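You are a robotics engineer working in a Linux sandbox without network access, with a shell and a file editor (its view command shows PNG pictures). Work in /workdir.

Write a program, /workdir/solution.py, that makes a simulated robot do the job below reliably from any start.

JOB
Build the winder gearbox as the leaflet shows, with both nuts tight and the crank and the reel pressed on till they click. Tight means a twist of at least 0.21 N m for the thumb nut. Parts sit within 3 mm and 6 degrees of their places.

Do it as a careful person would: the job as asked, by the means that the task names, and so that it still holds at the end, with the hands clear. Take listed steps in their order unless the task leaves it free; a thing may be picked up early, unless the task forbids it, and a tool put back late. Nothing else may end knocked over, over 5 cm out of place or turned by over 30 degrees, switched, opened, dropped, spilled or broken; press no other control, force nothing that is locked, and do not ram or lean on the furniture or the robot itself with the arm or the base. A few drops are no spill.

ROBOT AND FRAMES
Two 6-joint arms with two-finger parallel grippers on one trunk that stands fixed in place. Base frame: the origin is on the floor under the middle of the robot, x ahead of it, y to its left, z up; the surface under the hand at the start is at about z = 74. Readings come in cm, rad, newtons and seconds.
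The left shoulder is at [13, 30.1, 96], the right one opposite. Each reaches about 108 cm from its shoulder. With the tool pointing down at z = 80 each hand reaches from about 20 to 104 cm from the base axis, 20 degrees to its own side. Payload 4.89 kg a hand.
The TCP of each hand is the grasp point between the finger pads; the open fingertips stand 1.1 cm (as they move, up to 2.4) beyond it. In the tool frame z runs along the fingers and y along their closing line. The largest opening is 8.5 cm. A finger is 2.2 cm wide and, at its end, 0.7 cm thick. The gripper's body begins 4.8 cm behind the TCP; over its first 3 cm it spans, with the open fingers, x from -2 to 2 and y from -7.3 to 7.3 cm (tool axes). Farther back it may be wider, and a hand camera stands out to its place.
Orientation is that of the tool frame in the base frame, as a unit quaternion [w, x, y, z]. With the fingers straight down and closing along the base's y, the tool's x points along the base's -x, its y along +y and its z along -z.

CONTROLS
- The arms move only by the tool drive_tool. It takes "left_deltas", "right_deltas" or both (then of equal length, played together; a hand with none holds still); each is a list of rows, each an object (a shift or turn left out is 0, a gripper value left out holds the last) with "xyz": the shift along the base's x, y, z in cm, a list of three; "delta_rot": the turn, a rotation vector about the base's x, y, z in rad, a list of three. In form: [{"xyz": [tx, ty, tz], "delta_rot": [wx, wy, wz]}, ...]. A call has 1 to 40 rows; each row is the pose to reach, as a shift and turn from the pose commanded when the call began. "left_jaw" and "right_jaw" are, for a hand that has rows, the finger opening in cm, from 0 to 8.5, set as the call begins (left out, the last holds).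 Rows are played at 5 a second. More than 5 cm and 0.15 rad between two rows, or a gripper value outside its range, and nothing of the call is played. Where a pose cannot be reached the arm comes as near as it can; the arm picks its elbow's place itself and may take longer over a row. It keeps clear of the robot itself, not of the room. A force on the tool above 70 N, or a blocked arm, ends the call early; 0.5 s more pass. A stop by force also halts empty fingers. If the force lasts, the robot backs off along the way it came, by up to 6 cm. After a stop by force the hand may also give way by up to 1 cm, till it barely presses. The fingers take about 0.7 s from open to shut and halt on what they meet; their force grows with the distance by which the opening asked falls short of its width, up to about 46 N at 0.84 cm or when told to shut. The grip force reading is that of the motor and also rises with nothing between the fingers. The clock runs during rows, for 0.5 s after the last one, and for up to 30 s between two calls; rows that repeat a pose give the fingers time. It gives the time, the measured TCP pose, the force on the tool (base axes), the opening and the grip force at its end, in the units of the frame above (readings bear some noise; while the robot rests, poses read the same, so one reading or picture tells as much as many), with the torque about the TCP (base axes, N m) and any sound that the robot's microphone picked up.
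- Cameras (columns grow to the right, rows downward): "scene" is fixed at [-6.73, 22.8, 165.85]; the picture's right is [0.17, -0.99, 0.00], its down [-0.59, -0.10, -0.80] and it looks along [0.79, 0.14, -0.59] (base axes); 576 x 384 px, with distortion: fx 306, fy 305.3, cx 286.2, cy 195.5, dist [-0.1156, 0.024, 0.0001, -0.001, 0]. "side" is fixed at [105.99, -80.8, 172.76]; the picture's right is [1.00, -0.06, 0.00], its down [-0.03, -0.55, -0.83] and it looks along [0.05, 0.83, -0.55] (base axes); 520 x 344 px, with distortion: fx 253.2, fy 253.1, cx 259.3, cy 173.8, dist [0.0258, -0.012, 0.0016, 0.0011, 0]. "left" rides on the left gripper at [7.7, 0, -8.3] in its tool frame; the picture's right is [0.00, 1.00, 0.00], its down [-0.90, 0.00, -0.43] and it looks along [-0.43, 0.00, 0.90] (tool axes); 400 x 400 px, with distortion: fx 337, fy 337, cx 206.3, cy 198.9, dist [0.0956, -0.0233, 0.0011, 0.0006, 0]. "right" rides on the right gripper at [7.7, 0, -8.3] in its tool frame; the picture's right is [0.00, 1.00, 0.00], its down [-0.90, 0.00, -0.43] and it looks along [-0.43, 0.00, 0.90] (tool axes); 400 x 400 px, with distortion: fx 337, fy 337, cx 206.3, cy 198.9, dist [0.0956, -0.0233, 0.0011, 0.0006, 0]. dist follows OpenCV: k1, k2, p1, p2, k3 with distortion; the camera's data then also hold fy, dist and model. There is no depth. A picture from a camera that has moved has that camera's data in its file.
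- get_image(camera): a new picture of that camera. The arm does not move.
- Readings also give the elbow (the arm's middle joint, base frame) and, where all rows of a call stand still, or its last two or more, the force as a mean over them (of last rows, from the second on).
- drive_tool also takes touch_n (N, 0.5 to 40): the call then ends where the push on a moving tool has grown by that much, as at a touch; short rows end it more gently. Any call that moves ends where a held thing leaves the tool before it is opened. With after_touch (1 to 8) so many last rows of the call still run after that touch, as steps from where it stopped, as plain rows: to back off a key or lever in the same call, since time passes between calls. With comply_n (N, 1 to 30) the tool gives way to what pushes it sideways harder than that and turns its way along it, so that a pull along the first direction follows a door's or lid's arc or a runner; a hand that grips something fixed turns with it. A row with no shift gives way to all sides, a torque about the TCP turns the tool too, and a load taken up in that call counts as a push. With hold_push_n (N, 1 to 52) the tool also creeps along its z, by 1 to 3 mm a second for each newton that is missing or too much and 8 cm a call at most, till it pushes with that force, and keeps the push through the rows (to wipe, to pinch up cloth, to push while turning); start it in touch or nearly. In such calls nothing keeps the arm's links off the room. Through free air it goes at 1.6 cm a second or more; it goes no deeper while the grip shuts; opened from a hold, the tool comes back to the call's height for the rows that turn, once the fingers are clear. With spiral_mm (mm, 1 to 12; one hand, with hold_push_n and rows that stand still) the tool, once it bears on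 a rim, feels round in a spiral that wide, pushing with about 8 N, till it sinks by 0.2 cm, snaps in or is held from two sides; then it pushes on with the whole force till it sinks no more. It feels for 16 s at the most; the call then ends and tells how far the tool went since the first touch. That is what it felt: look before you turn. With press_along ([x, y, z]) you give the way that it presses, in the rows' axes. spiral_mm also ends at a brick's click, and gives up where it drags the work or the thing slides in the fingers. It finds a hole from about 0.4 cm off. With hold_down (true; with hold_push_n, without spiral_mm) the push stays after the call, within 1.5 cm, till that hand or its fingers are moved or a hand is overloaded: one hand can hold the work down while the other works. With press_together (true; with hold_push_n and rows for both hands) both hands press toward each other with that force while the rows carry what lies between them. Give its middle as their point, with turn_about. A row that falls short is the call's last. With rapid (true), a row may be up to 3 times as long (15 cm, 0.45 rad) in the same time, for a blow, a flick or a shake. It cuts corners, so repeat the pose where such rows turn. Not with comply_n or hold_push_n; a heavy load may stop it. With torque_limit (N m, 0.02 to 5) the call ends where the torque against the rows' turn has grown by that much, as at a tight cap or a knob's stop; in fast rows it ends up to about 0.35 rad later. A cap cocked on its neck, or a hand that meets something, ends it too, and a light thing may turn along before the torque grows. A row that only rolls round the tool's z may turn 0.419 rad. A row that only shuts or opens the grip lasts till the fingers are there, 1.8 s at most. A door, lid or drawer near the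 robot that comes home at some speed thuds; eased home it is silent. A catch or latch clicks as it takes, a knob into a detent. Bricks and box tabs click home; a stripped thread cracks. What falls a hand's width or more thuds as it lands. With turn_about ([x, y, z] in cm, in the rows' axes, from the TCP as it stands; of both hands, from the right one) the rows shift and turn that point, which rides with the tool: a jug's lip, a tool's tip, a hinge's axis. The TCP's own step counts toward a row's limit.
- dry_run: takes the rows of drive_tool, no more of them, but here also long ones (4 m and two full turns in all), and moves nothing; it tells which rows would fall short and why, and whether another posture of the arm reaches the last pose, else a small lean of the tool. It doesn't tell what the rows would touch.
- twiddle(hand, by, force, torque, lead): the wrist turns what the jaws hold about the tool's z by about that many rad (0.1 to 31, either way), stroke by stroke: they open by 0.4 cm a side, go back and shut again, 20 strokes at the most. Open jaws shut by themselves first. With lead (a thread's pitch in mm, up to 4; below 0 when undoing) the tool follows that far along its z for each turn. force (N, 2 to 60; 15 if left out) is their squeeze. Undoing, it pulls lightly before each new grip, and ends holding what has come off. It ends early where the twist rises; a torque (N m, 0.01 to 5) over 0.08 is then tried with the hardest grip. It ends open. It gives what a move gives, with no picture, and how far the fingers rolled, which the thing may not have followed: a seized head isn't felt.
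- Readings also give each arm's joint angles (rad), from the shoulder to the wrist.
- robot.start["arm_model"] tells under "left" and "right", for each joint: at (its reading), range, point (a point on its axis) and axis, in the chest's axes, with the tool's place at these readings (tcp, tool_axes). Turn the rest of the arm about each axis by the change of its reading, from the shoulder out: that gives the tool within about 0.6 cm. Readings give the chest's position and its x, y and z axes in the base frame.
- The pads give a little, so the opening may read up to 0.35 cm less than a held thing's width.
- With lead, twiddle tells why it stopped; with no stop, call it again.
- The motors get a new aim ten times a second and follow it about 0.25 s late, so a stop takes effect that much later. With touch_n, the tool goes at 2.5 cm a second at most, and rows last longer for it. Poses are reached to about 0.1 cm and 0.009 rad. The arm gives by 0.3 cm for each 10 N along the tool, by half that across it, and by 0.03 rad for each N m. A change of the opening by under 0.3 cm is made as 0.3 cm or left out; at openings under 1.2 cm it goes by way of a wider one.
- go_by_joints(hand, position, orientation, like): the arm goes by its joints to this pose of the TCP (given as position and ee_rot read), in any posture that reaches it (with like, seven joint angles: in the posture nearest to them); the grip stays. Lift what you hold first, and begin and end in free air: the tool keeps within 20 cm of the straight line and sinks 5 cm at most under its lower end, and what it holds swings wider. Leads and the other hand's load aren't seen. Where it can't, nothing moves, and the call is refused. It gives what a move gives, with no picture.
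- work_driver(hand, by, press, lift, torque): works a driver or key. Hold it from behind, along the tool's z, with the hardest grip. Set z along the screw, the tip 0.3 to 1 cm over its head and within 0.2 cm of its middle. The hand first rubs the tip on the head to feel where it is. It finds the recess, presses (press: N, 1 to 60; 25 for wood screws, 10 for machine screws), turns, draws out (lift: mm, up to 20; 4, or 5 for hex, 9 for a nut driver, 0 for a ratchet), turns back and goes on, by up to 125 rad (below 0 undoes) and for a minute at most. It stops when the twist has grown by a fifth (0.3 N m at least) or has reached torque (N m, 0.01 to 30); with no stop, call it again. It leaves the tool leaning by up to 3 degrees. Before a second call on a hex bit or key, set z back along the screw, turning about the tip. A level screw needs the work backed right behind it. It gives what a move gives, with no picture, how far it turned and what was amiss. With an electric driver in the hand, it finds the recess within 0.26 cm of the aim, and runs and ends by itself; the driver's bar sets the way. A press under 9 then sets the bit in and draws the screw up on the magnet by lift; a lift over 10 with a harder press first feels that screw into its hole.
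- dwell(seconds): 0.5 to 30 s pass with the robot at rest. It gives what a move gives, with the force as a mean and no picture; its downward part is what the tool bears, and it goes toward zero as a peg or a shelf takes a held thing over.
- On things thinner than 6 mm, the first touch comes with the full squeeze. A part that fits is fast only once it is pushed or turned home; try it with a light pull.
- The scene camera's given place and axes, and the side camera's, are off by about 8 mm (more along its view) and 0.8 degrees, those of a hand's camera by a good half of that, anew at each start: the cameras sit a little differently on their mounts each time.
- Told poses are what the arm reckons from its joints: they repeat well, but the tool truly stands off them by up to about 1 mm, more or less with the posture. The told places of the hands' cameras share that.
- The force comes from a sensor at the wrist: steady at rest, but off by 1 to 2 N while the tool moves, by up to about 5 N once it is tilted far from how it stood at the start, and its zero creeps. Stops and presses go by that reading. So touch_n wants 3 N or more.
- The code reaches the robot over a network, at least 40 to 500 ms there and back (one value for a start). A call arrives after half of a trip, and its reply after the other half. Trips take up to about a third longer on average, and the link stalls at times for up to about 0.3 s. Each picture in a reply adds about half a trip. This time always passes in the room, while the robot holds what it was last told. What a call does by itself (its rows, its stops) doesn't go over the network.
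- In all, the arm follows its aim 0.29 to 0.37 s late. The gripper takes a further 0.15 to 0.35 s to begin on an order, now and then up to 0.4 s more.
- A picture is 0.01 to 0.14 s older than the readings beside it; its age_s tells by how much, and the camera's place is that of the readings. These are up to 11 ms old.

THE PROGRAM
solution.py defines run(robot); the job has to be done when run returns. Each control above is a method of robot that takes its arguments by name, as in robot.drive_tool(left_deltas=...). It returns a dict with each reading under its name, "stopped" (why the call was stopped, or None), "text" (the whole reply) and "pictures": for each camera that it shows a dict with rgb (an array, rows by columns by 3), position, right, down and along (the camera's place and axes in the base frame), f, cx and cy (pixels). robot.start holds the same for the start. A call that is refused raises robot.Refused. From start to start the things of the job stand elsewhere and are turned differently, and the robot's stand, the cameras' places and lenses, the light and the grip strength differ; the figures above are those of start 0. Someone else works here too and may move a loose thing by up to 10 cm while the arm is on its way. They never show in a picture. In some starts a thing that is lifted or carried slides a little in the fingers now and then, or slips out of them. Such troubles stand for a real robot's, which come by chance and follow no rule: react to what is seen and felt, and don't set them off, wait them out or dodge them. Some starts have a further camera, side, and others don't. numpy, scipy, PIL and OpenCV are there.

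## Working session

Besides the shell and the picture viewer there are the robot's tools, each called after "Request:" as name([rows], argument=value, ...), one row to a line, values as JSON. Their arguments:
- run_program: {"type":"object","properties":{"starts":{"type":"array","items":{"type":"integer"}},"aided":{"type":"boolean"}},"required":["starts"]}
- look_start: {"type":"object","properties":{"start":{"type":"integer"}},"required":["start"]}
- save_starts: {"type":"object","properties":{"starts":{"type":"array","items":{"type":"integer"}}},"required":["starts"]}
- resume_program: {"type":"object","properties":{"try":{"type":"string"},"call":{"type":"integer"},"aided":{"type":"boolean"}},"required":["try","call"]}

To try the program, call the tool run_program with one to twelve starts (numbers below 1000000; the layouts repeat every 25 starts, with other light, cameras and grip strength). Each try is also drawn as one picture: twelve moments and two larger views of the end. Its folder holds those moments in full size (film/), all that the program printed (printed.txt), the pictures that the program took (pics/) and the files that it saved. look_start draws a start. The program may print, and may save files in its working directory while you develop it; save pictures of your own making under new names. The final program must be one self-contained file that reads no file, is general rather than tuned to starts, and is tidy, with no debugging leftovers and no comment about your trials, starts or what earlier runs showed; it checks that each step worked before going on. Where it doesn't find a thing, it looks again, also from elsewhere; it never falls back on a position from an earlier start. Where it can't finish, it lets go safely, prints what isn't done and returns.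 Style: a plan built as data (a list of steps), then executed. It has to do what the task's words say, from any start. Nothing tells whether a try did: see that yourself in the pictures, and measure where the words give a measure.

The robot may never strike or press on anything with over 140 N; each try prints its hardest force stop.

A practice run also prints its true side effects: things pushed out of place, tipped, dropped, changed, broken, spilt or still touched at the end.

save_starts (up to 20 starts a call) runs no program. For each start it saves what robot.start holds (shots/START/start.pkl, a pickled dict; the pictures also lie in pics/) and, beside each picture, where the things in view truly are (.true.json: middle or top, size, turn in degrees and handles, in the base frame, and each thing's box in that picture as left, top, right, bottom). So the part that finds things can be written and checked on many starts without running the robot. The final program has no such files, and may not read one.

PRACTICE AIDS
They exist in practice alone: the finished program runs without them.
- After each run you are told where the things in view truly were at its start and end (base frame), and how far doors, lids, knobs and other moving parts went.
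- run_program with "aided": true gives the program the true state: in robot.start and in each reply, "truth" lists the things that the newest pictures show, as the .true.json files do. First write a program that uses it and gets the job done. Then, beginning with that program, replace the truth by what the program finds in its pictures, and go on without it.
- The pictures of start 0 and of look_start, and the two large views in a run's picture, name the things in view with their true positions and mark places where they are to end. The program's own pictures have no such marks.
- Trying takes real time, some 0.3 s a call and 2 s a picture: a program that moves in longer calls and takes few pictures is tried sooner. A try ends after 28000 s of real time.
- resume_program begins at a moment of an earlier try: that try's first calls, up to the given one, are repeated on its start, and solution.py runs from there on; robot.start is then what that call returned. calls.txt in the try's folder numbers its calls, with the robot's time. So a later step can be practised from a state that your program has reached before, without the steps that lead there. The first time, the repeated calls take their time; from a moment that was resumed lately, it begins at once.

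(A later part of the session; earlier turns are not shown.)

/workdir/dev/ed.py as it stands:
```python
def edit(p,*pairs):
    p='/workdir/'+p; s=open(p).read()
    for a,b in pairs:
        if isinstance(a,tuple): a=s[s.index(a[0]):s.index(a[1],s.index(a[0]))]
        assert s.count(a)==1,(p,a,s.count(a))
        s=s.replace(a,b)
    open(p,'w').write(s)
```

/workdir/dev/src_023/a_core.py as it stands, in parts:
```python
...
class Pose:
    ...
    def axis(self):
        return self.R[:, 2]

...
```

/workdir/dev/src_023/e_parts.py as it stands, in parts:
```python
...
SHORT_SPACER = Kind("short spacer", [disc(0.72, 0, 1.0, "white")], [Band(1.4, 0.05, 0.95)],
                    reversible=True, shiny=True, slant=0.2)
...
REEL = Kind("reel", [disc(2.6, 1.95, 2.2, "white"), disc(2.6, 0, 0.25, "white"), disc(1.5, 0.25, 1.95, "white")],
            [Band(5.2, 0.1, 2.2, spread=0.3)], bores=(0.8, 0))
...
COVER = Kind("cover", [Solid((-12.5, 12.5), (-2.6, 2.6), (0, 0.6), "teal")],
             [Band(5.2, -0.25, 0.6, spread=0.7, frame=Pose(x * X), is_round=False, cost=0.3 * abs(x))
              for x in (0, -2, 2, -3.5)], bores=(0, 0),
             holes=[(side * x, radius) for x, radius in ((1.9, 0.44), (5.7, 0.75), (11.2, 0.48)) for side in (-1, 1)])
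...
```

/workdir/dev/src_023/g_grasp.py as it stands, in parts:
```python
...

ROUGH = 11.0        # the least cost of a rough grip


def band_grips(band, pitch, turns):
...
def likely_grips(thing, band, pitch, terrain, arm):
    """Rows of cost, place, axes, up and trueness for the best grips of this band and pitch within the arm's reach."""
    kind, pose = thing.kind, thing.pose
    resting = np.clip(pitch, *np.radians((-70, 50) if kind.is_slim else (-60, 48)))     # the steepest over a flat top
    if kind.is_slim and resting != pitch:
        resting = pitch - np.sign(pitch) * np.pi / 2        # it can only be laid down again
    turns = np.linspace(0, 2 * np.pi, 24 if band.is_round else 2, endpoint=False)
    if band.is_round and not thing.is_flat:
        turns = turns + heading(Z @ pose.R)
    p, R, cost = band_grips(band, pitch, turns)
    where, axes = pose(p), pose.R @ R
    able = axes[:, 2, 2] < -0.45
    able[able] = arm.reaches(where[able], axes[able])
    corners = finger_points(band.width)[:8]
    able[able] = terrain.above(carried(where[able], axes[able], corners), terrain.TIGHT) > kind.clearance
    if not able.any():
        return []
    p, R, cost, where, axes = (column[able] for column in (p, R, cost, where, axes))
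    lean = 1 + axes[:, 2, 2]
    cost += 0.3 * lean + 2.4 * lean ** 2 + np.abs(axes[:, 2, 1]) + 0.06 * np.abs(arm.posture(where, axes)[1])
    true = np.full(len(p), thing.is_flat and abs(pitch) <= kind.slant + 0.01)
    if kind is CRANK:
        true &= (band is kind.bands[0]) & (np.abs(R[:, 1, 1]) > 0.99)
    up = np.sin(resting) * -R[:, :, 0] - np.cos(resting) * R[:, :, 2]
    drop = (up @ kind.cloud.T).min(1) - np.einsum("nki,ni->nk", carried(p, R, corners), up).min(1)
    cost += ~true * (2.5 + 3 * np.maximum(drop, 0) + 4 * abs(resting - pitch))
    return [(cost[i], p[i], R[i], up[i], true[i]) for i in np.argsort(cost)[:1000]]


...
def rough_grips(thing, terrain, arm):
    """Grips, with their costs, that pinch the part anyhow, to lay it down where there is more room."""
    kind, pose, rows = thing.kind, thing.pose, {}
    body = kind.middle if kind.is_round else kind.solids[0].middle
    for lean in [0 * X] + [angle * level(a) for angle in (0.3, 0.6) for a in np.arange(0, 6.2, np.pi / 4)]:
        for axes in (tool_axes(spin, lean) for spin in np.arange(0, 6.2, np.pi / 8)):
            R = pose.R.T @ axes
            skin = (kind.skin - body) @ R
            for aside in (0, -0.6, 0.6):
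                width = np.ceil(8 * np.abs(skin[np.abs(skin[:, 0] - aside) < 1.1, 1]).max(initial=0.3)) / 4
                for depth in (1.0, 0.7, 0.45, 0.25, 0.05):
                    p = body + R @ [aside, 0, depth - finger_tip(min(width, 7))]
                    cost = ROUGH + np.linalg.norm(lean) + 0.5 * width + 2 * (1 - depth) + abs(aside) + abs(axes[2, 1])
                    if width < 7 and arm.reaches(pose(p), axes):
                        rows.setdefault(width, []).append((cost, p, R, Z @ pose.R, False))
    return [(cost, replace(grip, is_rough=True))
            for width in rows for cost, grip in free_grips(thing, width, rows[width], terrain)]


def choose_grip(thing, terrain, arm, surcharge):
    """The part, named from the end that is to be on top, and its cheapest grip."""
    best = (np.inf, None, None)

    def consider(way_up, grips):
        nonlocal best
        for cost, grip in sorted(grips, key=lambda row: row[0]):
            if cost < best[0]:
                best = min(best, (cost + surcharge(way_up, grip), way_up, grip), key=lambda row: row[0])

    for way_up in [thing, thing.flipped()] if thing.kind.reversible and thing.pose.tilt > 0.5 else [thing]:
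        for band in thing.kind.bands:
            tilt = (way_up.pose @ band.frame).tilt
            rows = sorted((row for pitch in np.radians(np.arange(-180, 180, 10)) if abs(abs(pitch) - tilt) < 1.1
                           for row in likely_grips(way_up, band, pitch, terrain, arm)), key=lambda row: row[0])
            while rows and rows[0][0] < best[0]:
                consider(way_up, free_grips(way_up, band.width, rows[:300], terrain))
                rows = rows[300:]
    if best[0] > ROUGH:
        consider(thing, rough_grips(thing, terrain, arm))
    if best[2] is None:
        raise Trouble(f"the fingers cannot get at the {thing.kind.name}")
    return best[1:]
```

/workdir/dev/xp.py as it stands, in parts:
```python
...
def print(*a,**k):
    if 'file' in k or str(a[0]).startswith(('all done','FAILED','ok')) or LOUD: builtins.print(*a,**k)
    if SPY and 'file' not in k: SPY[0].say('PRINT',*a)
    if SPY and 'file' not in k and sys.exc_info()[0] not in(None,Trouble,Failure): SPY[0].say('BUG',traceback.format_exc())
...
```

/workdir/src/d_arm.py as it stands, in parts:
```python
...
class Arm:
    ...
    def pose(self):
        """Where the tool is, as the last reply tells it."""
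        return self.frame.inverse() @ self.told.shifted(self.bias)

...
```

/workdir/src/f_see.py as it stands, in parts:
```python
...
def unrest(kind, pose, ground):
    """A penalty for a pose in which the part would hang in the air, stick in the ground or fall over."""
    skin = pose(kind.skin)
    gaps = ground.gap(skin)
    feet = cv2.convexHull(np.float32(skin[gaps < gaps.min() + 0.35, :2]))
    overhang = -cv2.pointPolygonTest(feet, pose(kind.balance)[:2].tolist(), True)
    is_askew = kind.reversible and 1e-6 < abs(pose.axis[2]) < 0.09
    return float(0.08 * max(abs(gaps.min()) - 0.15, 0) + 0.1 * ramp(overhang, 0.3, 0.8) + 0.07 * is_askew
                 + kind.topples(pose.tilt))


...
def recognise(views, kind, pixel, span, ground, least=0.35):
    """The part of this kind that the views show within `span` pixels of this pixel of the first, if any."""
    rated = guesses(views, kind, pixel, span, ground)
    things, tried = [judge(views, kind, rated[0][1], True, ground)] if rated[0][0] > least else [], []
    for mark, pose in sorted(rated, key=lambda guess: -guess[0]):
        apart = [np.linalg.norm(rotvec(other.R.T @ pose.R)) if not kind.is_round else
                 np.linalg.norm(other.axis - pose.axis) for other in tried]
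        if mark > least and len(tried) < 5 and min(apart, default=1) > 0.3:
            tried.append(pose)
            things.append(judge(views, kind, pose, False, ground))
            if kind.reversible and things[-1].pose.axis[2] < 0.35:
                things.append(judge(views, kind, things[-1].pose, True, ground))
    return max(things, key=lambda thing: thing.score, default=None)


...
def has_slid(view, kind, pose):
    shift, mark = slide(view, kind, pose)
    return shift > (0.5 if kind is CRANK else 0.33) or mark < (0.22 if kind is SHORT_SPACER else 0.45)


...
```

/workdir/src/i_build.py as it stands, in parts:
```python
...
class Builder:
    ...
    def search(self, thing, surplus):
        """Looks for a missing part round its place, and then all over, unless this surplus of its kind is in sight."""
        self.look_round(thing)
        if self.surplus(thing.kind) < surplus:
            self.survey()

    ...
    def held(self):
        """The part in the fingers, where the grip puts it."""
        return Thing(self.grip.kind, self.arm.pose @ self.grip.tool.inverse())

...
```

```bash
cd /workdir; sed -n 260,520p src/i_build.py; cat src/z_run.py
```

```text
        self.move(self.raised(arm.aim, arm.aim.p[2] + 1.5), step=0.5, settle=0)

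    def resting_place(self):
        """The part's pose on a free spot of the board where the hand can put it down and take it again."""
        arm, grip, terrain = self.arm, self.grip, self.bench.terrain()
        if grip.kind is COVER:
            return Pose(COVER_REST, grip.upright)
        lean = turn(swing(grip.up, Z))
        lowest = min((grip.kind.cloud @ grip.up).min(), (grip.tool(finger_points(grip.width)) @ grip.up).min())
        spots = np.array([[x, y, 0] for x in np.arange(-28, 29, 2.0) for y in np.arange(-5, 14, 2.0)])
        things = [FIXTURES] + self.bench.fitted + self.bench.clutter + self.bench.loose
        free = np.min([thing.distance(spots + 0.5 * Z) for thing in things], 0)
        cost = -np.minimum(free, grip.kind.radius + 4) + 0.03 * np.linalg.norm(spots - arm.aim.p, axis=1)
        for spot in spots[np.argsort(cost)]:
            poses = [Pose(spot - lowest * Z - turn(a * Z) @ lean @ grip.kind.middle * [1, 1, 0], turn(a * Z) @ lean)
                     for a in np.arange(0, 6.2, np.pi / 8)]
            for pose in sorted(poses, key=lambda pose: np.linalg.norm(rotvec((pose @ grip.tool).R @ arm.aim.R.T))):
                tool = pose @ grip.tool
                way = np.array([tool.p - back * tool.axis + 0.15 * Z for back in (0, 1.5, 3, 4.5)])
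                axes = np.array([tool.R] * len(way))
                if (arm.reaches(way, axes, 2).all() and arm.reaches(spot + 6 * Z, tool_axes(0), 2)
                        and terrain.room(way, axes, (grip.width, grip.opening), terrain.WIDE).min() > -0.1):
                    return pose
        raise Trouble(f"there is no free spot to put the {grip.kind.name} down")

    def put_down(self):
        """Stands the held part on the board, to take it anew."""
        arm, grip = self.arm, self.grip
        tool = self.resting_place() @ grip.tool
        self.travel(self.raised(tool.shifted(2.5 * Z)))
        arm.go(tool.shifted(-0.5 * Z), step=0.25, touch_n=4)
        self.bench.loose.append(self.held)
        self.grip = self.mislaid = None
        arm.set_jaw(grip.opening)
        self.withdraw()

    def fetch(self, step):
        """Gets a part for this step truly into the fingers, standing it up first if it lies or leans."""
        for _ in range(4):
            self.pick(step)
            if self.grip.is_true:
                return
            self.put_down()
        raise Trouble(f"the {step.kind.name} will not stand upright")

    def lower(self, step):
        """Carries the held part over its place and lowers it to its seat."""
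        arm, grip = self.arm, self.grip
        self.travel(step.tool(grip, step.entry + 1.8))
        if not self.is_holding:
            raise Trouble(f"the {step.kind.name} has slipped out of the fingers")
        view = self.look()
        if step.kind is not AXLE and has_slid(view, step.kind, view.tool @ grip.tool.inverse()):
            self.alarm(f"the {step.kind.name} has slid in the fingers")
        arm.sounds.clear()
        arm.go(step.tool(grip, step.entry + 0.5), step=0.45, touch_n=5, settle=0)
        for attempt in range(4):
            arm.go(arm.aim.shifted((step.seat - 0.35 - self.held.pose.p[2]) * Z), step=0.2, touch_n=5)
            if self.is_down(step, step.slack):
                return
            if step.kind.meshes and self.held.pose.p[2] < step.seat + 1.2 and attempt != 2:
                self.mesh()
            else:
                arm.push([arm.aim] * 3, 15 if step.kind is AXLE else 10, spiral_mm=6 if attempt else 4,
                         press_along=(arm.frame.R @ -Z).tolist())
            if self.is_down(step, 0.7 if step.kind is AXLE and attempt else step.slack):
                return
            if np.hypot(*(self.held.pose.p - step.x * X)[:2]) > 0.8:
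                break
        raise Trouble(f"the {step.kind.name} does not go down onto its seat")

    def is_down(self, step, slack):
        """Whether the part is on its seat, or has left the fingers when its shaft could guide it there."""
        height = self.held.pose.p[2]
        if not self.is_holding and height > step.entry - 0.5:
            raise Trouble(f"the {step.kind.name} has slipped out of the fingers")
        return height < step.seat + slack or not self.is_holding

    def mesh(self):
        """Rocks a gear that stands on its neighbour's teeth, under a light push."""
        arm, middle = self.arm, self.held.pose.p
        angles = 0.15 * np.sin(np.linspace(0, 2 * np.pi, 17))
        arm.push([arm.aim.turned(angle * Z, middle) for angle in angles], 5)

    def let_go(self, step):
        """Leaves the part in its place."""
        grip, self.grip, self.mislaid = self.grip, None, None
        self.unplaced.remove(step)
        self.bench.fitted.append(Thing(grip.kind, Pose([step.x, 0, step.seat], grip.upright)))
        self.arm.set_jaw(grip.opening)
        self.withdraw()

    def confirm(self, step):
        """Looks whether the part just let go of is on its seat; if that is not plain, whether it lies elsewhere."""
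        view, thing = self.look(), self.bench.fitted[-1]
        if rating([view], step.kind, refine([view], step.kind, thing.pose, LEVEL / 2, (0.25, 0.15))) < 0.2:
            self.search(thing, 1)
            if self.surplus(step.kind) > 0:
                self.unplaced.append(step)
                self.bench.fitted.remove(thing)
                raise Trouble(f"the {step.kind.name} has not stayed on its seat")

    def touch(self, step, x):
        """Sets the shut finger tips on the part at x; gives how far it stands above its place there."""
        top = Pose([x, 0, step.seat + step.kind.solids[0].head[0, 2] + finger_tip(0)], tool_axes(0))
        self.travel(top.shifted(2.5 * Z), 0)
        self.arm.go(top.shifted(-0.5 * Z), step=0.3, touch_n=5)
        return self.arm.pose.p[2] - top.p[2]

    def twiddle(self, angle):
        """Turns the nut down, or up for an angle below 0; gives how far it went and whether it came to a stop."""
        arm, turned = self.arm, 0.0
        while turned < abs(angle):
            reply = arm.call("twiddle", hand=arm.hand, by=12.5 * np.sign(angle), force=15, torque=TIGHT,
                             lead=THREAD * np.sign(angle))
            if reply["stopped"]:
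                return turned, reply["stopped"]
            turned += 12.5
        return turned, None

    # ---- the actions of the plan

    def fit(self, step):
        if step in self.unplaced:
            self.fetch(step)
            self.lower(step)
            self.let_go(step)
            self.confirm(step)

    def screw_on(self, step):
        if step in self.unplaced:
            self.fetch(step)
            self.lower(step)
            turned, stopped = self.twiddle(2 * THREAD_ANGLE)
            if "torque" not in str(stopped) or turned < 0.6 * THREAD_ANGLE:
                self.twiddle(-turned - 25)
                self.arm.set_jaw(0)
                raise Trouble("the nut did not run down and come tight")
            self.let_go(step)

    def press_down(self, step):
        """Feels whether the part is right down on its seat, and presses it harder and harder where it is not."""
        arm = self.arm
        for force in (10, 15, 20, 25, 30):
            is_seated = True
            for x in (-8.5, 8.5) if step.kind is COVER else (step.x,):
                if self.touch(step, x) > 0.2:
                    is_seated = False
                    arm.push([arm.aim] * 8, force)
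                self.move(arm.aim.shifted(1.5 * Z), step=0.75)
            if is_seated:
                return
        raise Failure(f"the {step.kind.name} stays above its seat")

    def press_home(self, step):
        """Presses on the part, harder and harder, till it clicks."""
        arm = self.arm
        for force in (22, 32, 42, 52):
            if arm.has_clicked:
                break
            self.touch(step, step.x)
            arm.push([arm.aim] * 12, force)
            self.move(arm.aim.shifted(1.5 * Z), step=0.75)
        if not arm.has_clicked:
            raise Trouble(f"the {step.kind.name} does not click")

    def line_up(self, step):
        """Turns the crank, if need be, till its arm points at the reel."""
        arm, hub = self.arm, np.array([step.x, 0, step.seat])
        for _ in range(4):
            view = self.view(hub + 2 * X, 17)
            if view is None:
                raise Trouble("the crank cannot be brought into view")
            angle = crank_angle(view, hub)
            if abs(angle) < 0.04:
                return
            tool = Pose(hub + (0.35 + finger_tip(2.2)) * Z, tool_axes(angle))
            self.travel(tool.shifted(3.5 * Z), 4.0)
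            self.move(tool, step=0.5, touch_n=6)
            arm.set_jaw(0)
            arm.go(Pose(tool.p, tool_axes(0)), settle=2, torque_limit=0.5)
            arm.set_jaw(4.0)
            self.withdraw()
            self.press_home(step)
        raise Failure("the crank's arm does not stay turned toward the reel")

    # ---- running the plan

    def recover(self):
        """After a mishap: puts down what the hand still holds, or else looks for what it has lost."""
        arm = self.arm
        if self.is_holding:
            self.move(self.raised(arm.aim, arm.aim.p[2] + 2), step=1.0)
            self.put_down()
            return
        if self.grip:
            self.mislaid, self.grip = self.held, None
        arm.set_jaw(arm.jaw + 1.5)
        self.withdraw()
        if self.mislaid:
            mislaid, self.mislaid = self.mislaid, None
            self.search(mislaid, 0)
            step = self.unplaced[0]
            if step.kind.bores[0] and PLATE.distance(mislaid.middle * [1, 1, 0]) < 2:
                self.bench.loose.append(Thing(step.kind, Pose([step.x, 0, step.seat]), 0.6))    # it may have dropped on

    def persist(self, name, action, *arguments):
        """Runs an action till it has gone through without a mishap."""
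        self.tried, self.alarms = [], 0
        for attempt in range(self.ATTEMPTS):
            try:
                if attempt:
                    self.recover()
                return action(*arguments)
            except (Trouble, self.arm.robot.Refused, ValueError, IndexError, cv2.error) as trouble:
                print(f"{name}: {trouble}")
        raise Failure("too many attempts have failed")

    def stand_clear(self):
        """Puts down what the hand holds, and lifts it well away."""
        if self.grip:
            self.recover()
        self.move(self.raised(self.arm.aim, 25), jaw=self.arm.jaw)


A1, A2, A3, A4 = AXLE_X
PLAN = [
    *(Step("fit", AXLE, x, seat=0.8, entry=2.0) for x in AXLE_X),
    *(Step("press_down", AXLE, x, seat=0.8) for x in AXLE_X),
    Step("fit", CRANK_GEAR, A1, seat=2.0, entry=5.8),
    Step("fit", SHORT_SPACER, A3, seat=2.0, entry=5.8),
    Step("fit", LONG_SPACER, A4, seat=2.0, entry=5.8),
    Step("fit", DOUBLE_GEAR, A2, seat=2.0, entry=5.8),
    Step("fit", DOUBLE_GEAR, A3, seat=3.0, entry=5.8),
    Step("fit", SHORT_SPACER, A2, seat=4.0, entry=5.8),
    Step("fit", REEL_GEAR, A4, seat=4.0, entry=5.8),
    *(Step("fit", PILLAR, x, seat=2.0, entry=7.2) for x in STUD_X),
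    Step("fit", COVER, 0.0, seat=5.1, entry=7.2, slack=1.4),
    Step("press_down", COVER, 0.0, seat=5.1),
    *(Step("screw_on", NUT, x, seat=6.45, entry=7.2) for x in STUD_X),
    Step("fit", CRANK, A1, seat=6.25, entry=7.1),
    Step("press_home", CRANK, A1, seat=6.1),
    Step("fit", REEL, A4, seat=6.25, entry=7.1),
    Step("press_home", REEL, A4, seat=6.1),
    Step("line_up", CRANK, A1, seat=6.1),
]


def run(robot):
    builder, to_do = None, list(PLAN)
    try:
        builder = Builder(find_kit(robot), PLAN)
        builder.persist("measure the kit", builder.measure_kit)
        builder.persist("look over the bench", builder.survey)
        while to_do:
            builder.persist(to_do[0], getattr(builder, to_do[0].action), to_do[0])
            to_do.pop(0)
        print("The gearbox is built.")
    except (Failure, robot.Refused) as failure:
        print(f"Giving up: {failure}. Not done:", "; ".join(map(str, to_do)))
    if builder:
        try:
            builder.persist("stand clear", builder.stand_clear)
        except Failure:
            print("The hand could not be drawn clear.")
```

```bash
cd /workdir; cat dev/xp.py; cat dev/lg.py; cat dev/tr.sh dev/bx.sh; ls runs | tail -30
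```

```text
# ---- development harness (not part of the final program)
import pickle, os, time, io, traceback, sys
np.set_printoptions(precision=2, suppress=True, linewidth=170)
KINDS={k.name:k for k in (CRANK_GEAR, DOUBLE_GEAR, REEL_GEAR, SHORT_SPACER, LONG_SPACER, PILLAR, NUT, CRANK, REEL, AXLE, COVER)}
TRUE={'crank gear':'crank gear','double gear':'double gear','reel gear':'reel gear','short spacer':'short spacer','long spacer':'long spacer','pillar':'metal pillar','thumb nut':'thumb nut','crank':'crank','reel':'take-up reel','axle':'steel axle','cover':'acrylic cover'}
def enc(o):
    if isinstance(o,Kind): return ('#K',o.name) if o.name in KINDS else ('#C',o.solids[0].middle,o.solids[0].half)
    if isinstance(o,Step): return ('#T',str(o))
    if isinstance(o,(Pose,Thing,Grip,Bench,Arm)): return ('#O',type(o).__name__,{k:enc(v) for k,v in vars(o).items() if k not in('robot','reply')})
    if isinstance(o,list): return [enc(x) for x in o]
    if isinstance(o,set): return {enc(x) for x in o}
    return o
def dec(o):
    if isinstance(o,tuple) and o and isinstance(o[0],str):
        if o[0]=='#K': return KINDS[o[1]]
        if o[0]=='#S': return [p for p in PLAN if p.action!='press_down'][o[1]]
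        if o[0]=='#T': return next(p for p in PLAN if str(p)==o[1])
        if o[0]=='#C': return Kind('clutter',[Solid(*zip(o[1]-o[2],o[1]+o[2]))])
        if o[0]=='#O':
            c=globals()[o[1]]; x=c.__new__(c); x.__dict__.update({k:dec(v) for k,v in o[2].items()})
            if c is Bench: x.__dict__.setdefault('strays',set())
            if c is Arm: x.__dict__.setdefault('told_mount',MOUNT)
            return x
    if isinstance(o,list): return [dec(x) for x in o]
    if isinstance(o,set): return {dec(x) for x in o}
    return o
def words(t): return ' '.join(l.split('; the commanded')[0] for l in t.split('\n') if not l.startswith(('left_','right_','chest','time','left joints','right joints')))
class Spy:
    def __init__(s, robot):
        s.r=robot; s.Refused=robot.Refused; s.start=robot.start; s.n=0; s.log=[]; s.truth=robot.start.get('truth') or []; s.state=robot.start; s.b=None; s.step=-1; s.f=open('trace.txt','w'); s.calls=[]
    def say(s,*a): print(f"[{s.n} t{s.state['time']:.0f} p{len(s.log)}]",*a,file=s.f,flush=True)
    def __getattr__(s, name):
        f=getattr(s.r,name)
        def g(**kw):
            o=f(**kw); s.n+=1
            if o.get('truth') is not None: s.truth=o['truth']
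            tag='/'.join(fr.name for fr in traceback.extract_stack() if hasattr(Builder,fr.name) and fr.name not in('look','view','persist','move'))
            if name=='get_image':
                c=kw['camera']; pic=dict(o['pictures'][c]); pic['rgb']=cv2.imencode('.png',np.uint8(pic['rgb']))[1]
                b=s.b; s.log.append(dict(n=s.n,name=tag,step=s.step,cam=c,pic=pic,jaw=s.state[c+'_gripper_width'],truth=s.truth,
                    b=b and dict(frame=enc(b.arm.frame),mount=enc(b.arm.mount),tm=enc(b.arm.told_mount),hue=b.hue,grip=enc(b.grip),bench=enc(b.bench))))
                if 'heard' in o['text']: s.say('  !',name,words(o['text'])[:300])
            elif 'time' in o:
                s.state=o; t=words(o['text'])
                s.calls.append((s.n,s.step,tag,name,{k:(len(v) if k.endswith('deltas') else v) for k,v in kw.items()},{k:v for k,v in o.items() if k not in('pictures','truth')}))
                if any(w in t for w in('sound','thud','click','crack','heard')) or (o['stopped'] and 'as was asked' not in str(o['stopped'])): s.say('  !',name,t[:300])
            return o
        return g
def brief(arm): return f"F{arm.force.round(1)} w{arm.jaw:.2f} | "+words(arm.reply['text'])[:170]
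def desc(t): return f"{t.kind.name} {t.middle.round(2)} T{np.degrees(t.pose.tilt):.0f} s{t.score:.2f}"
_slide=slide
def slide(view,kind,pose):
    r=_slide(view,kind,pose)
    if SPY: SPY[0].say('  slide',np.round(r,2))
    return r
SPY=[]
_push=Arm.push
def push(s,poses,force,**k):
    _push(s,poses,force,**k); b=s.robot.b
    s.robot.say('  push',force,k.get('spiral_mm'),b.grip and b.held.pose.p,[words(c[5]['text'])[:150] for c in s.robot.calls[-7:] if 'hold_push_n' in c[4]][-1],'| after',s.force.round(1),s.pose.p)
Arm.push=push
class Dev(Builder):
    def vs(s,thing):
        T=[(s.arm.frame.local(t['centre']),t) for t in s.arm.robot.truth if t['name']==TRUE[thing.kind.name]]
        if not T: return ''
        c,t=min(T,key=lambda x:np.linalg.norm(x[0]-thing.middle)); return f"truth-est {(c-thing.middle).round(2)} T{t.get('tilt')}"
    def note(s,*a): s.arm.robot.say(' ',*a)
    def inspect(s,thing,*a):
        r=super().inspect(thing,*a); s.note('inspect',desc(thing),'->',r[0] and desc(r[0]),s.vs(r[0] or thing)); return r
    def survey(s,*a):
        t0=time.process_time(); super().survey(*a); s.note('survey',f'cpu {time.process_time()-t0:.0f}','; '.join(desc(t) for t in s.bench.loose),'CLUTTER',[(t.pose.p[:2].round().tolist(),t.kind.solids[0].half.round(1).tolist()) for t in s.bench.clutter])
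    def look_round(s,thing):
        super().look_round(thing); s.note('look_round',desc(thing),'->','; '.join(desc(t)+' '+s.vs(t) for t in s.bench.loose if t.kind is thing.kind))
    def pick(s,step):
        super().pick(step); g=s.grip; tip=g.tool.p+finger_tip(g.width)*g.tool.R[:,2]
        s.note('picked',f"w{s.arm.jaw:.2f} pitch{np.degrees(np.arccos(np.clip(-g.tool.R[2,2],-1,1))):.0f} rest{np.degrees(np.arccos(min(g.up[2],1))):.0f} true{int(g.is_true)} rough{int(g.is_rough)} tip{tip.round(2)}")
    def look(s):
        v=super().look()
        if s.grip: s.note('held',s.vs(Thing(s.grip.kind,v.tool@s.grip.tool.inverse())))
        return v
    def is_down(s,step,slack):
        s.note('down?',f"h-seat {s.held.pose.p[2]-step.seat:.2f} xy {(s.held.pose.p-step.x*X)[:2]}",brief(s.arm)[:90]); return super().is_down(step,slack)
    def confirm(s,step):
        super().confirm(step); s.note('left',s.vs(s.bench.fitted[-1]))
    def touch(s,*a):
        r=super().touch(*a); s.note('touch',round(r,2),brief(s.arm)[:60]); return r
    def twiddle(s,*a):
        r=super().twiddle(*a); s.note('twiddle',r,s.held.pose.p); return r
    def recover(s):
        s.note('RECOVER',s.arm.pose.p,brief(s.arm)); super().recover()
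import builtins; LOUD=False
def print(*a,**k):
    if 'file' in k or str(a[0]).startswith(('all done','FAILED','ok')) or LOUD: builtins.print(*a,**k)
    if SPY and 'file' not in k: SPY[0].say('PRINT',*a)
    if SPY and 'file' not in k and sys.exc_info()[0] not in(None,Trouble,Failure): SPY[0].say('BUG',traceback.format_exc())
DROPS=0; DUE=set(); RNG=[]
_drive=Arm.drive
def drive(s,poses,jaw=None,**k):
    spy=s.robot; b=getattr(spy,'b',None)
    if b and b.grip and spy.step in DUE and len(poses)>=5 and not k:
        DUE.discard(spy.step); n=int(RNG[0].integers(1,len(poses)-2)); _drive(s,poses[:n]); spy.say('INJECT drop at',b.held.middle)
        _drive(s,poses[n:],s.jaw+1.5); _drive(s,poses[-1:]*3); return _drive(s,poses[-1:]*2,0)
    return _drive(s,poses,jaw,**k)
Arm.drive=drive
def save(spy,b,i):
    pickle.dump(dict(n=spy.n,i=i,b={k:enc(v) for k,v in vars(b).items() if not isinstance(v,View)}),open(f'state_{i}.pkl','wb'))
def begin(robot):
    spy=Spy(robot); SPY.append(spy); i=0
    if RESUME:
        s=pickle.load(open(RESUME,'rb')); b=Dev.__new__(Dev); b.__dict__.update({k:dec(v) for k,v in s['b'].items()}); b.arm.robot=spy; b.arm.reply=spy.start; spy.n=s['n']; spy.b=b; i=s['i']
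    else:
        b=spy.b=Dev(find_kit(spy),PLAN); b.persist('measure',b.measure_kit); b.persist('survey',b.survey)
    return spy,b,i
def finish():
    pickle.dump(SPY[0].log,open('log.pkl','wb')); pickle.dump(SPY[0].calls,open('calls.pkl','wb'))
def run(robot):
    i=-1
    try:
        spy,b,i=begin(robot)
        RNG.append(np.random.default_rng(int(abs(b.arm.mount.p[0]*1e7))%100000)); DUE.update(DROPS if isinstance(DROPS,list) else RNG[0].choice([n for n,p in enumerate(PLAN) if p.entry],DROPS,replace=False).tolist())
        for i in (STEPS or range(i,len(PLAN))):
            spy.step=i; save(spy,b,i); spy.say('STEP',i,PLAN[i]); b.persist(PLAN[i],getattr(b,PLAN[i].action),PLAN[i])
        b.persist('clear',b.stand_clear); print('all done',round(spy.state['time']))
    except Exception:
        SPY[0].say(traceback.format_exc()); print('FAILED at',i,traceback.format_exc()[-100:])
    finally: finish()
import sys,glob,pickle,time;sys.path.insert(0,'/workdir/dev')
exec(open('/workdir/dev/off.py').read())
exec(open('/workdir/dev/xp.py').read())
np.set_printoptions(precision=2,suppress=True,linewidth=170)
def pic_view(l,colours=True):
    pic=dict(l['pic']); pic['rgb']=cv2.imdecode(pic['rgb'],1); b=l['b']
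    v=View(pic,l['jaw'],dec(b['frame']) if b else Pose(),dec(b['mount']) if b else MOUNT,dec(b['tm']) if b and 'tm' in b else MOUNT)
    if b and b['hue'] is not None and colours: add_colours(v,b['hue'])
    return v
def bench_of(l): return dec(l['b']['bench'])
def grip_of(l): return dec(l['b']['grip'])
def truth_of(l,name=None):
    f=dec(l['b']['frame']); return [(t['name'],f.local(t['centre']),t.get('tilt'),t) for t in l['truth'] if name in(None,t['name'])]
class R0:
    def __init__(s,st): s.start=pickle.load(open(f'/workdir/shots/{st%25}/start.pkl','rb'))
def builder_of(run,i):
    s=pickle.load(open(f'/workdir/runs/{run}/state_{i}.pkl','rb')); b=Builder.__new__(Builder); b.__dict__.update({k:dec(v) for k,v in s['b'].items()}); b.arm.reply=R0(int(run.split('start')[1])).start; return b
LOUD=True
#!/bin/bash
# tr.sh run from-call to-call : trace lines
grep -v "^  File\|^    \|the .* tool went since" /workdir/runs/$1/trace.txt | awk -v a=$2 -v b=$3 '{n=substr($1,2)+0; if(n>=a&&n<=b)print}' | sed 's/survey cpu \([0-9]*\).*CLUTTER/survey cpu \1 CLUTTER/' | cut -c1-${4:-200}
#!/bin/bash
# build a development version: bx.sh [state.pkl] [steps]
cd /workdir; cat src/[a-y]_*.py dev/xp.py > solution.py
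echo "RESUME='$1'; STEPS=${2:-None}" >> solution.py; python3 -c "
exec(open('solution.py').read())
if RESUME: print('call',pickle.load(open(RESUME,'rb'))['n'])"
021_start106
021_start107
021_start109
021_start111
021_start113
021_start114
021_start116
021_start117
021_start120
021_start124
022_start125
022_start128
022_start131
022_start134
022_start137
022_start140
022_start143
022_start147
027_start200
027_start204
027_start206
027_start207
027_start209
027_start213
027_start214
027_start217
027_start220
027_start223
027_start224
027_start241
```

```bash
cd /workdir; dev/tr.sh 027_start220 400 640 190; echo; grep -h "slide" runs/027_start200/trace.txt | tail -12; grep -h "PRINT" runs/027_*/trace.txt | cut -c1-150
```

```text
[400 t1006 p91] STEP 20 screw on the thumb nut at x = +11.2 cm
[404 t1014 p93]   inspect thumb nut [ 33.   -12.27  -0.07] T23 s0.83 -> thumb nut [ 32.75 -12.39  -0.25] T0 s0.84 truth-est [-0.02 -0.04  0.  ] T0
[410 t1026 p94]   picked w2.76 pitch0 rest0 true1 rough0 tip[-0.   -0.01  0.47]
[412 t1029 p94]   ! drive_tool stopped in row 6 (left hand): the held thing left the tool
[412 t1029 p94] PRINT screw on the thumb nut at x = +11.2 cm: a move was cut short (stopped in row 6 (left hand): the held thing left the tool)
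[412 t1029 p94]   RECOVER [22.85 -6.69 11.57] F[ 0.9  0.5 -0.1] w0.00 | stopped in row 6 (left hand): the held thing left the tool
[417 t1038 p95]   look_round thumb nut [22.87 -6.7   9.46] T1 s1.00 -> thumb nut [24.75 -5.89  1.2 ] T174 s0.62 truth-est [-0.08  0.11 -0.54] T180; thumb nut [15.92 17.26  0.98] T15 s0.49 tr
[433 t1071 p103]   survey cpu 22 CLUTTER [([44.0, 20.0], [6.4, 7.6, 4.0])]
[449 t1124 p111]   survey cpu 20 CLUTTER [([44.0, 20.0], [6.4, 7.9, 4.0])]
[453 t1151 p113]   inspect thumb nut [24.99 -5.94  1.39] T168 s0.63 -> thumb nut [24.72 -5.7   0.76] T180 s0.70 truth-est [-0.05 -0.08 -0.11] T180
[459 t1167 p114]   picked w2.80 pitch180 rest180 true0 rough1 tip[-0.02 -0.02  1.08]
[469 t1186 p116]   inspect thumb nut [23.97 -4.96  0.89] T180 s1.00 -> thumb nut [23.97 -4.96  0.75] T177 s0.70 truth-est [-0.01 -0.11 -0.1 ] T180
[475 t1202 p117]   picked w2.80 pitch177 rest177 true0 rough1 tip[ 0.07 -0.01  1.19]
[485 t1223 p119]   inspect thumb nut [23.95 -4.96  0.78] T177 s1.00 -> thumb nut [23.96 -4.93  0.73] T178 s0.70 truth-est [-0.   -0.14 -0.08] T180
[492 t1242 p120]   picked w2.80 pitch178 rest178 true0 rough1 tip[-0.01 -0.05  1.15]
[503 t1264 p122]   inspect thumb nut [23.99 -4.98  0.88] T179 s1.00 -> thumb nut [23.99 -4.96  0.8 ] T177 s0.70 truth-est [-0.03 -0.11 -0.15] T180
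[509 t1278 p123]   picked w2.80 pitch177 rest177 true0 rough1 tip[ 0.07 -0.09  1.17]
[515 t1290 p123] PRINT screw on the thumb nut at x = +11.2 cm: the thumb nut will not stand upright
[515 t1290 p123]   RECOVER [23.91 -4.92  5.75] F[ 0.8  0.5 -0.7] w4.52 | 
[522 t1301 p125]   inspect thumb nut [23.97 -4.92  0.79] T177 s1.00 -> thumb nut [23.88 -4.92  0.78] T178 s0.70 truth-est [ 0.01 -0.08 -0.13] T180
[528 t1318 p126]   picked w2.80 pitch178 rest178 true0 rough1 tip[-0.03  0.02  1.16]
[538 t1339 p128]   inspect thumb nut [24.01 -4.94  0.97] T177 s1.00 -> thumb nut [24.04 -4.89  0.75] T178 s0.70 truth-est [-0.01 -0.11 -0.09] T180
[544 t1354 p129]   picked w2.76 pitch178 rest178 true0 rough1 tip[-0.07 -0.01  1.19]
[554 t1373 p131]   inspect thumb nut [24.02 -4.96  0.77] T178 s1.00 -> thumb nut [24.03 -4.99  0.73] T180 s0.70 truth-est [-0.   -0.15 -0.08] T180
[560 t1392 p132]   picked w2.80 pitch179 rest180 true0 rough1 tip[0.01 0.04 1.2 ]
[570 t1413 p134]   inspect thumb nut [24.   -4.96  0.83] T179 s1.00 -> thumb nut [24.04 -4.93  0.79] T178 s0.70 truth-est [-0.01 -0.07 -0.14] T180
[576 t1428 p135]   picked w2.80 pitch178 rest178 true0 rough1 tip[-0.01 -0.    1.18]
[582 t1440 p135] PRINT screw on the thumb nut at x = +11.2 cm: the thumb nut will not stand upright
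[582 t1440 p135]   RECOVER [23.96 -4.99  5.8 ] F[ 0.7  0.7 -1. ] w4.52 | 
[589 t1452 p137]   inspect thumb nut [24.02 -4.98  0.8 ] T178 s1.00 -> thumb nut [24.03 -4.96  0.78] T177 s0.70 truth-est [-0.07 -0.11 -0.13] T180
[595 t1470 p138]   picked w2.80 pitch160 rest100 true0 rough0 tip[ 0.28 -0.22  1.06]
[606 t1495 p140]   inspect thumb nut [24.04 -5.02  1.52] T100 s1.00 -> thumb nut [23.65 -4.74  1.42] T92 s0.78 truth-est [-0.04 -0.12 -0.07] T90
[612 t1510 p141]   picked w2.80 pitch70 rest22 true0 rough0 tip[ 0.84 -0.    1.61]
[623 t1533 p143]   inspect thumb nut [24.04 -4.99  1.  ] T22 s1.00 -> thumb nut [23.68 -5.19  0.75] T0 s0.85 truth-est [-0.08 -0.09 -0.1 ] T0
[629 t1547 p144]   picked w2.80 pitch0 rest0 true1 rough0 tip[-0.02 -0.03  0.51]
[632 t1552 p145]   held truth-est [-0.06 -0.06 -0.04] T0
[632 t1552 p145]   slide [0.06 0.58]
[634 t1557 p145]   down? h-seat -0.04 xy [ 0.02 -0.06] F[0.9 1.2 0.3] w2.80 | stopped in row 8 (left hand): the force on the tool changed by as m
[638 t1732 p145]   ! twiddle fingers rolled: 0.314 strokes: 2 stopped: the twist at the wrist rose to the torque asked for
[638 t1732 p145]   twiddle (37.5, 'the twist at the wrist rose to the torque asked for') [11.25 -0.09  5.88]

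[240 t473 p57]   slide [0.14 0.3 ]
[260 t506 p62]   slide [0.2  0.59]
[281 t545 p67]   slide [0.07 0.65]
[302 t583 p72]   slide [0.03 0.64]
[323 t624 p77]   slide [0.13 0.69]
[369 t710 p85]   slide [0.11 0.59]
[391 t915 p89]   slide [0.1  0.58]
[429 t1159 p96]   slide [0.34 0.52]
[478 t1249 p104]   slide [0.26 0.36]
[499 t1292 p108]   slide [0.18 0.36]
[519 t1330 p112]   slide [0.16 0.39]
[539 t1370 p116]   slide [0.17 0.39]
[478 t1249 p104] PRINT fit the reel at x = +5.7 cm: the reel has slid in the fingers
[499 t1292 p108] PRINT fit the reel at x = +5.7 cm: the reel has slid in the fingers
[519 t1330 p112] PRINT fit the reel at x = +5.7 cm: the reel has slid in the fingers
[567 t1422 p118] PRINT all done 1422
[28 t54 p13] PRINT fit the axle at x = -5.7 cm: the fingers cannot get at the axle
[31 t88 p13] PRINT fit the axle at x = -5.7 cm: the fingers cannot get at the axle
[34 t94 p13] PRINT fit the axle at x = -5.7 cm: the fingers cannot get at the axle
[37 t99 p13] PRINT fit the axle at x = -5.7 cm: the fingers cannot get at the axle
[40 t104 p13] PRINT fit the axle at x = -5.7 cm: the fingers cannot get at the axle
[43 t110 p13] PRINT fit the axle at x = -5.7 cm: the fingers cannot get at the axle
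[46 t115 p13] PRINT fit the axle at x = -5.7 cm: the fingers cannot get at the axle
[49 t120 p13] PRINT fit the axle at x = -5.7 cm: the fingers cannot get at the axle
[52 t125 p13] PRINT fit the axle at x = -5.7 cm: the fingers cannot get at the axle
[55 t130 p13] PRINT fit the axle at x = -5.7 cm: the fingers cannot get at the axle
[55 t130 p13] PRINT FAILED at 0    raise Failure("too many attempts have failed")
[469 t1192 p103] PRINT all done 1192
[12 t21 p5] PRINT measure: the base plate could not be measured
[24 t44 p9] PRINT measure: the base plate could not be measured
[36 t66 p13] PRINT measure: the base plate could not be measured
[48 t88 p17] PRINT measure: the base plate could not be measured
[300 t630 p81] PRINT fit the long spacer at x = +5.7 cm: the long spacer will not stand upright
[315 t655 p84] PRINT fit the long spacer at x = +5.7 cm: a move was cut short (stopped in row 4 (left hand): the held thing left the tool)
[387 t788 p97] PRINT fit the long spacer at x = +5.7 cm: the long spacer will not stand upright
[650 t1431 p154] PRINT screw on the thumb nut at x = +11.2 cm: the thumb nut has slid in the fingers
[772 t1814 p172] PRINT all done 1814
[418 t1048 p95] PRINT fit the crank at x = -5.7 cm: a move was cut short (stopped in row 3 (left hand): the held thing left the tool)
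[518 t1229 p114] PRINT all done 1229
[213 t375 p51] PRINT fit the double gear at x = +1.9 cm: a move was cut short (stopped in row 5 (left hand): the held thing left the tool)
[507 t1216 p112] PRINT all done 1216
[345 t646 p101] PRINT FAILED at 16 find
[218 t471 p53] PRINT fit the short spacer at x = -1.9 cm: the fingers closed to 0.00 cm, which is not the short spacer
[494 t1362 p107] PRINT all done 1362
[412 t1029 p94] PRINT screw on the thumb nut at x = +11.2 cm: a move was cut short (stopped in row 6 (left hand): the held thing left the tool)
[515 t1290 p123] PRINT screw on the thumb nut at x = +11.2 cm: the thumb nut will not stand upright
[582 t1440 p135] PRINT screw on the thumb nut at x = +11.2 cm: the thumb nut will not stand upright
[700 t1868 p157] PRINT fit the reel at x = +5.7 cm: the reel has slid in the fingers
[720 t1908 p161] PRINT fit the reel at x = +5.7 cm: the reel has slid in the fingers
[740 t1951 p165] PRINT fit the reel at x = +5.7 cm: the reel has slid in the fingers
[783 t2047 p171] PRINT all done 2047
[121 t236 p29] PRINT fit the crank gear at x = -5.7 cm: the crank gear has slid in the fingers
[259 t470 p62] PRINT fit the reel gear at x = +5.7 cm: the reel gear is no longer where it was
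[515 t1269 p108] PRINT all done 1269
[507 t1294 p109] PRINT all done 1294
[495 t1248 p106] PRINT all done 1248
```

```bash
cd /workdir; cat > dev/t_sl2.py <<'E'
import re,glob,collections
D=collections.defaultdict(list)
for f in sorted(glob.glob('runs/02[1-9]*/trace.txt')+glob.glob('runs/03*/trace.txt')):
    step=None; held=None
    for l in open(f):
        m=re.search(r'STEP \d+ (?:fit|screw on) the (.*) at',l)
        if m: step=m.group(1)
        m=re.search(r'held truth-est \[(.*)\] T(\S+)',l)
        if m: held=([float(x) for x in m.group(1).split()],m.group(2))
        m=re.search(r'slide \[(.*)\]',l)
        if m:
            s=[float(x) for x in m.group(1).split()]
            D[step].append((s[0],s[1],held and round(sum(x*x for x in held[0])**.5,2),held and held[1],f.split('/')[1][-3:]))
for k,v in D.items():
    print(k,len(v),'marks',sorted(round(x[1],2) for x in v)[:8],'shifts',sorted(round(x[0],2) for x in v)[-6:])
    for x in v:
        if x[0]>0.3 or x[1]<0.45 and k!='short spacer' or (x[2] or 0)>0.3: print('    ',x)
E
python3 dev/t_sl2.py; dev/tr.sh 027_start217 200 240 200
```

```text
crank gear 17 marks [0.56, 0.57, 0.57, 0.57, 0.59, 0.6, 0.6, 0.6] shifts [0.15, 0.15, 0.17, 0.24, 0.27, 0.44]
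     (0.15, 0.57, 0.56, '0', '207')
     (0.44, 0.57, 0.05, '0', '223')
short spacer 30 marks [0.02, 0.03, 0.22, 0.23, 0.26, 0.27, 0.29, 0.3] shifts [0.12, 0.13, 0.13, 0.14, 0.15, 0.16]
     (0.0, 0.02, 6.95, '0', '111')
     (0.0, 0.03, 14.52, '90', '117')
     (0.05, 0.5, 0.62, '1', '207')
     (0.11, 0.36, 0.57, '0', '207')
long spacer 16 marks [0.04, 0.64, 0.64, 0.67, 0.67, 0.67, 0.67, 0.68] shifts [0.19, 0.19, 0.21, 0.24, 0.26, 0.27]
     (0.0, 0.04, 9.38, '180', '117')
     (0.12, 0.64, 0.47, '180', '207')
double gear 37 marks [0.1, 0.55, 0.55, 0.55, 0.56, 0.56, 0.56, 0.56] shifts [0.16, 0.18, 0.21, 0.22, 0.22, 0.26]
     (0.11, 0.1, 5.55, '0', '109')
     (0.18, 0.67, 0.51, '0', '207')
     (0.14, 0.67, 0.52, '0', '207')
reel gear 13 marks [0.55, 0.56, 0.56, 0.56, 0.56, 0.57, 0.57, 0.58] shifts [0.17, 0.17, 0.17, 0.19, 0.19, 0.2]
     (0.15, 0.56, 0.49, '0', '207')
pillar 25 marks [0.55, 0.58, 0.59, 0.59, 0.59, 0.6, 0.61, 0.61] shifts [0.08, 0.09, 0.1, 0.11, 0.13, 0.15]
     (0.13, 0.62, 0.58, '0', '207')
     (0.15, 0.6, 0.58, '1', '207')
cover 11 marks [0.61, 0.62, 0.65, 0.65, 0.65, 0.65, 0.66, 0.67] shifts [0.11, 0.12, 0.13, 0.14, 0.17, 0.2]
     (0.2, 0.62, 0.55, '0', '207')
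thumb nut 24 marks [0.07, 0.46, 0.55, 0.58, 0.58, 0.58, 0.58, 0.58] shifts [0.13, 0.14, 0.14, 0.17, 0.17, 0.44]
     (0.0, 0.07, 10.78, '0', '111')
     (0.09, 0.58, 0.52, '0', '207')
     (0.44, 0.46, 0.74, '1', '207')
     (0.06, 0.59, 0.54, '0', '207')
crank 11 marks [0.49, 0.5, 0.51, 0.52, 0.52, 0.54, 0.65, 0.71] shifts [0.34, 0.35, 0.39, 0.4, 0.43, 0.47]
     (0.34, 0.52, 0.12, '0', '200')
     (0.39, 0.71, 0.1, '0', '206')
     (0.15, 0.51, 0.54, '0', '207')
     (0.4, 0.72, 0.15, '0', '217')
     (0.47, 0.65, 0.07, '0', '220')
     (0.35, 0.74, 0.05, '1', '223')
     (0.43, 0.75, 0.14, '0', '241')
reel 17 marks [0.29, 0.29, 0.32, 0.35, 0.36, 0.36, 0.39, 0.39] shifts [0.16, 0.17, 0.17, 0.18, 0.26, 0.61]
     (0.26, 0.36, 0.1, '0', '200')
     (0.18, 0.36, 0.04, '0', '200')
     (0.16, 0.39, 0.05, '0', '200')
     (0.17, 0.39, 0.04, '0', '200')
     (0.06, 0.52, 0.54, '0', '207')
     (0.1, 0.29, 0.06, '0', '220')
     (0.11, 0.29, 0.07, '0', '220')
     (0.61, 0.35, 0.56, '1', '220')
     (0.14, 0.32, 0.15, '0', '220')
[202 t440 p49]   held truth-est [-0.02 -0.05 -0.07] T0
[202 t440 p49]   slide [0.12 0.68]
[204 t447 p49]   down? h-seat 0.02 xy [-0.02 -0.03] F[ 0.3 -0.6  0.1] w3.11 | stopped in row 19 (left hand): the force on the tool changed by 
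[208 t452 p50]   left truth-est [ 0.02 -0.04 -0.05] T0
[208 t452 p50] STEP 13 fit the short spacer at x = -1.9 cm
[213 t461 p52]   inspect short spacer [31.69  4.4   0.5 ] T0 s0.91 -> short spacer [31.7   4.42  0.5 ] T0 s0.89 truth-est [ 0.    0.08 -0.05] T0
[218 t471 p53] PRINT fit the short spacer at x = -1.9 cm: the fingers closed to 0.00 cm, which is not the short spacer
[218 t471 p53]   RECOVER [31.67  4.45  2.66] F[0.6 0.2 0.4] w0.00 | 
[223 t479 p54]   look_round short spacer [31.68  4.41  0.5 ] T0 s0.89 -> short spacer [23.51  0.28  0.5 ] T0 s0.92 truth-est [-0.09  0.06 -0.05] T0; short spacer [-42.    12.45  -0.28] T41 s0.56 truth
[227 t490 p56]   inspect short spacer [23.51  0.28  0.5 ] T0 s0.92 -> short spacer [23.47  0.29  0.5 ] T0 s0.90 truth-est [-0.05  0.05 -0.05] T0
[233 t502 p57]   picked w1.37 pitch0 rest0 true1 rough0 tip[-0.    0.02  0.15]
[236 t507 p58]   held truth-est [-0.03  0.01 -0.06] T0
[236 t507 p58]   slide [0.13 0.4 ]
[238 t513 p58]   down? h-seat -0.00 xy [-0.02  0.06] F[ 0.4 -0.5  0.6] w1.37 | stopped in row 15 (left hand): the force on the tool changed by 
```

```bash
cd /workdir; python3 - <<'E'
exec(open('dev/ed.py').read())
edit('src/f_see.py',
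 ("""    is_askew = kind.reversible and 1e-6 < abs(pose.axis[2]) < 0.09
""","""    is_askew = (kind is not COVER and 0.01 < pose.tilt < 0.13) or (kind.reversible and 1e-6 < abs(pose.axis[2]) < 0.09)
"""),
 ("""            if kind.reversible and things[-1].pose.axis[2] < 0.35:
""","""            if things[-1].pose.tilt < 0.13 or (kind.reversible and things[-1].pose.axis[2] < 0.35):
"""),
 ("mark < (0.22 if kind is SHORT_SPACER else 0.45)","mark < (0.2 if kind in (SHORT_SPACER, REEL) else 0.42)"))
edit('src/g_grasp.py',
 ("""ROUGH = 11.0        # the least cost of a rough grip
""","""ROUGH = 11.0        # the least cost of a rough grip
ASKEW = 4.0         # the cost of each rad by which a part will still be tilted once it has been put down
"""),
 ("4 * abs(resting - pitch))","ASKEW * abs(resting - pitch))"),
 ("""    return [(cost, replace(grip, is_rough=True))
""","""    return [(cost + ASKEW * pose.tilt, replace(grip, is_rough=True))
"""),
 ("    if best[0] > ROUGH:\n","    if best[0] > ROUGH + ASKEW * thing.pose.tilt:\n"))
E
cat dev/t_ins.py; cat dev/off.py
```

```text
# usage: t_ins.py kind run-glob : recognition on the logged pairs of close views
exec(open('/workdir/dev/lg.py').read())
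name=sys.argv[1]; kind=KINDS[name]
def pairs():
    if 'ds' in sys.argv:
        for st,t,c,V in closes(TRUE[name]):
            for v in V: add_colours(v,hue_of(st))
            yield f'ds{st}',V,c,t['tilt']
    for run in sorted(glob.glob('/workdir/runs/'+sys.argv[2])):
        run=run.split('/')[-1]; L=load(run); seen=[]
        for a,b in zip(L,L[1:]):
            if not('inspect' in a['name'] and 'inspect' in b['name'] and a['b']): continue
            va,vb=pic_view(a,False),pic_view(b,False)
            for _,c,tl,_ in truth_of(b,TRUE[name]):
                if np.linalg.norm(va.project(c)-[106,170])<25 and np.linalg.norm(vb.project(c)-[306,170])<25 and all(np.linalg.norm(c-s)>.5 for s in seen):
                    seen.append(c); yield run[4:],[pic_view(a),pic_view(b)],c,tl
out=[]
for tag,V,c,tl in pairs():
    f=spot_things(V,[kind],[FIXTURES],Ground([]),(c,3),0.3); t=max(f,key=lambda t:t.score,default=None)
    out.append(f"{tag.replace('start','')} T{tl}:"+(f"{np.degrees(t.pose.tilt):.0f} s{t.score:.2f} e{np.linalg.norm(t.middle-c):.2f}" if t else 'NONE'))
print(' | '.join(out))
import sys,glob,pickle,time;sys.path.insert(0,'/workdir/dev')
from mont import *
for f in sorted(glob.glob('/workdir/src/[a-y]_*.py')): exec(compile(open(f).read(),f,'exec'))
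np.set_printoptions(precision=3,suppress=True,linewidth=170)
def load(f): return pickle.load(open(f'/workdir/runs/{f}/log.pkl','rb'))
def mkview(l,frame=Pose(),mount=MOUNT): return View(l['pic'],l['state'][l['cam']+'_gripper_width'],frame,mount,MOUNT)
def canvas(v,c=None,half=200,s=2,gamma=0.8):
    c=np.array([199.5,199.5]) if c is None else np.round(c)+.5
    im=cv2.getRectSubPix(np.uint8(255*(v.rgb[:,:,::-1]/255)**gamma),(2*half,2*half),(float(c[0]),float(c[1])))
    im=cv2.resize(im,None,fx=s,fy=s,interpolation=cv2.INTER_CUBIC)
    def dots(px,col=(0,0,255),r=1):
        for q in np.reshape(px,(-1,2)): cv2.circle(im,tuple(np.int32((((q-c)+half)*s-.5)*16)),int(r*16),col,-1,cv2.LINE_AA,4)
    return im,dots
DS=[0,2,3,9,10,15,18,21]
CAL={k:(Pose(*v[:2]),Pose(*v[2:])) for k,v in pickle.load(open('/workdir/dev/cal.pkl','rb')).items()}
def closes(name):
    "yields (start, truth thing, centre in kit frame, [views])"
    for st in DS:
        L=load(f'007_start{st}'); f,m=CAL[st]; C=[l for l in L if l['name']=='close' and l['part']['name']==name]
        for a,b in zip(C[::2],C[1::2]): yield st,a['part'],f.local(a['part']['centre']),[mkview(a,f,m),mkview(b,f,m)]
NAMES={'crank gear':CRANK_GEAR,'double gear':DOUBLE_GEAR,'reel gear':REEL_GEAR,'short spacer':SHORT_SPACER,'long spacer':LONG_SPACER,'metal pillar':PILLAR,'thumb nut':NUT,'crank':CRANK,'take-up reel':REEL,'steel axle':AXLE}
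HUE={}
def hue_of(st):
    if st not in HUE: HUE[st]=wood_hue([mkview(l,*CAL[st]) for l in load(f'007_start{st}')[:4]])
    return HUE[st]
def overlay(v,kind,pose,half=None,s=None,gamma=.8):
    half=half or int(1.25*kind.radius*v.scale(pose(kind.middle))); im,d=canvas(v,v.project(pose(kind.middle)),half,s or 110/half,gamma); sk=Sketch(v,kind,pose)
    for k in range(len(kind.colours)): d(v.project(pose(sk.outline(k+1).points)),(255,0,255) if k==0 else (255,255,0),.8)
    if sk.mouth() is not None: d(v.project(pose(sk.mouth().points)),(0,255,0),.8)
    return im
```

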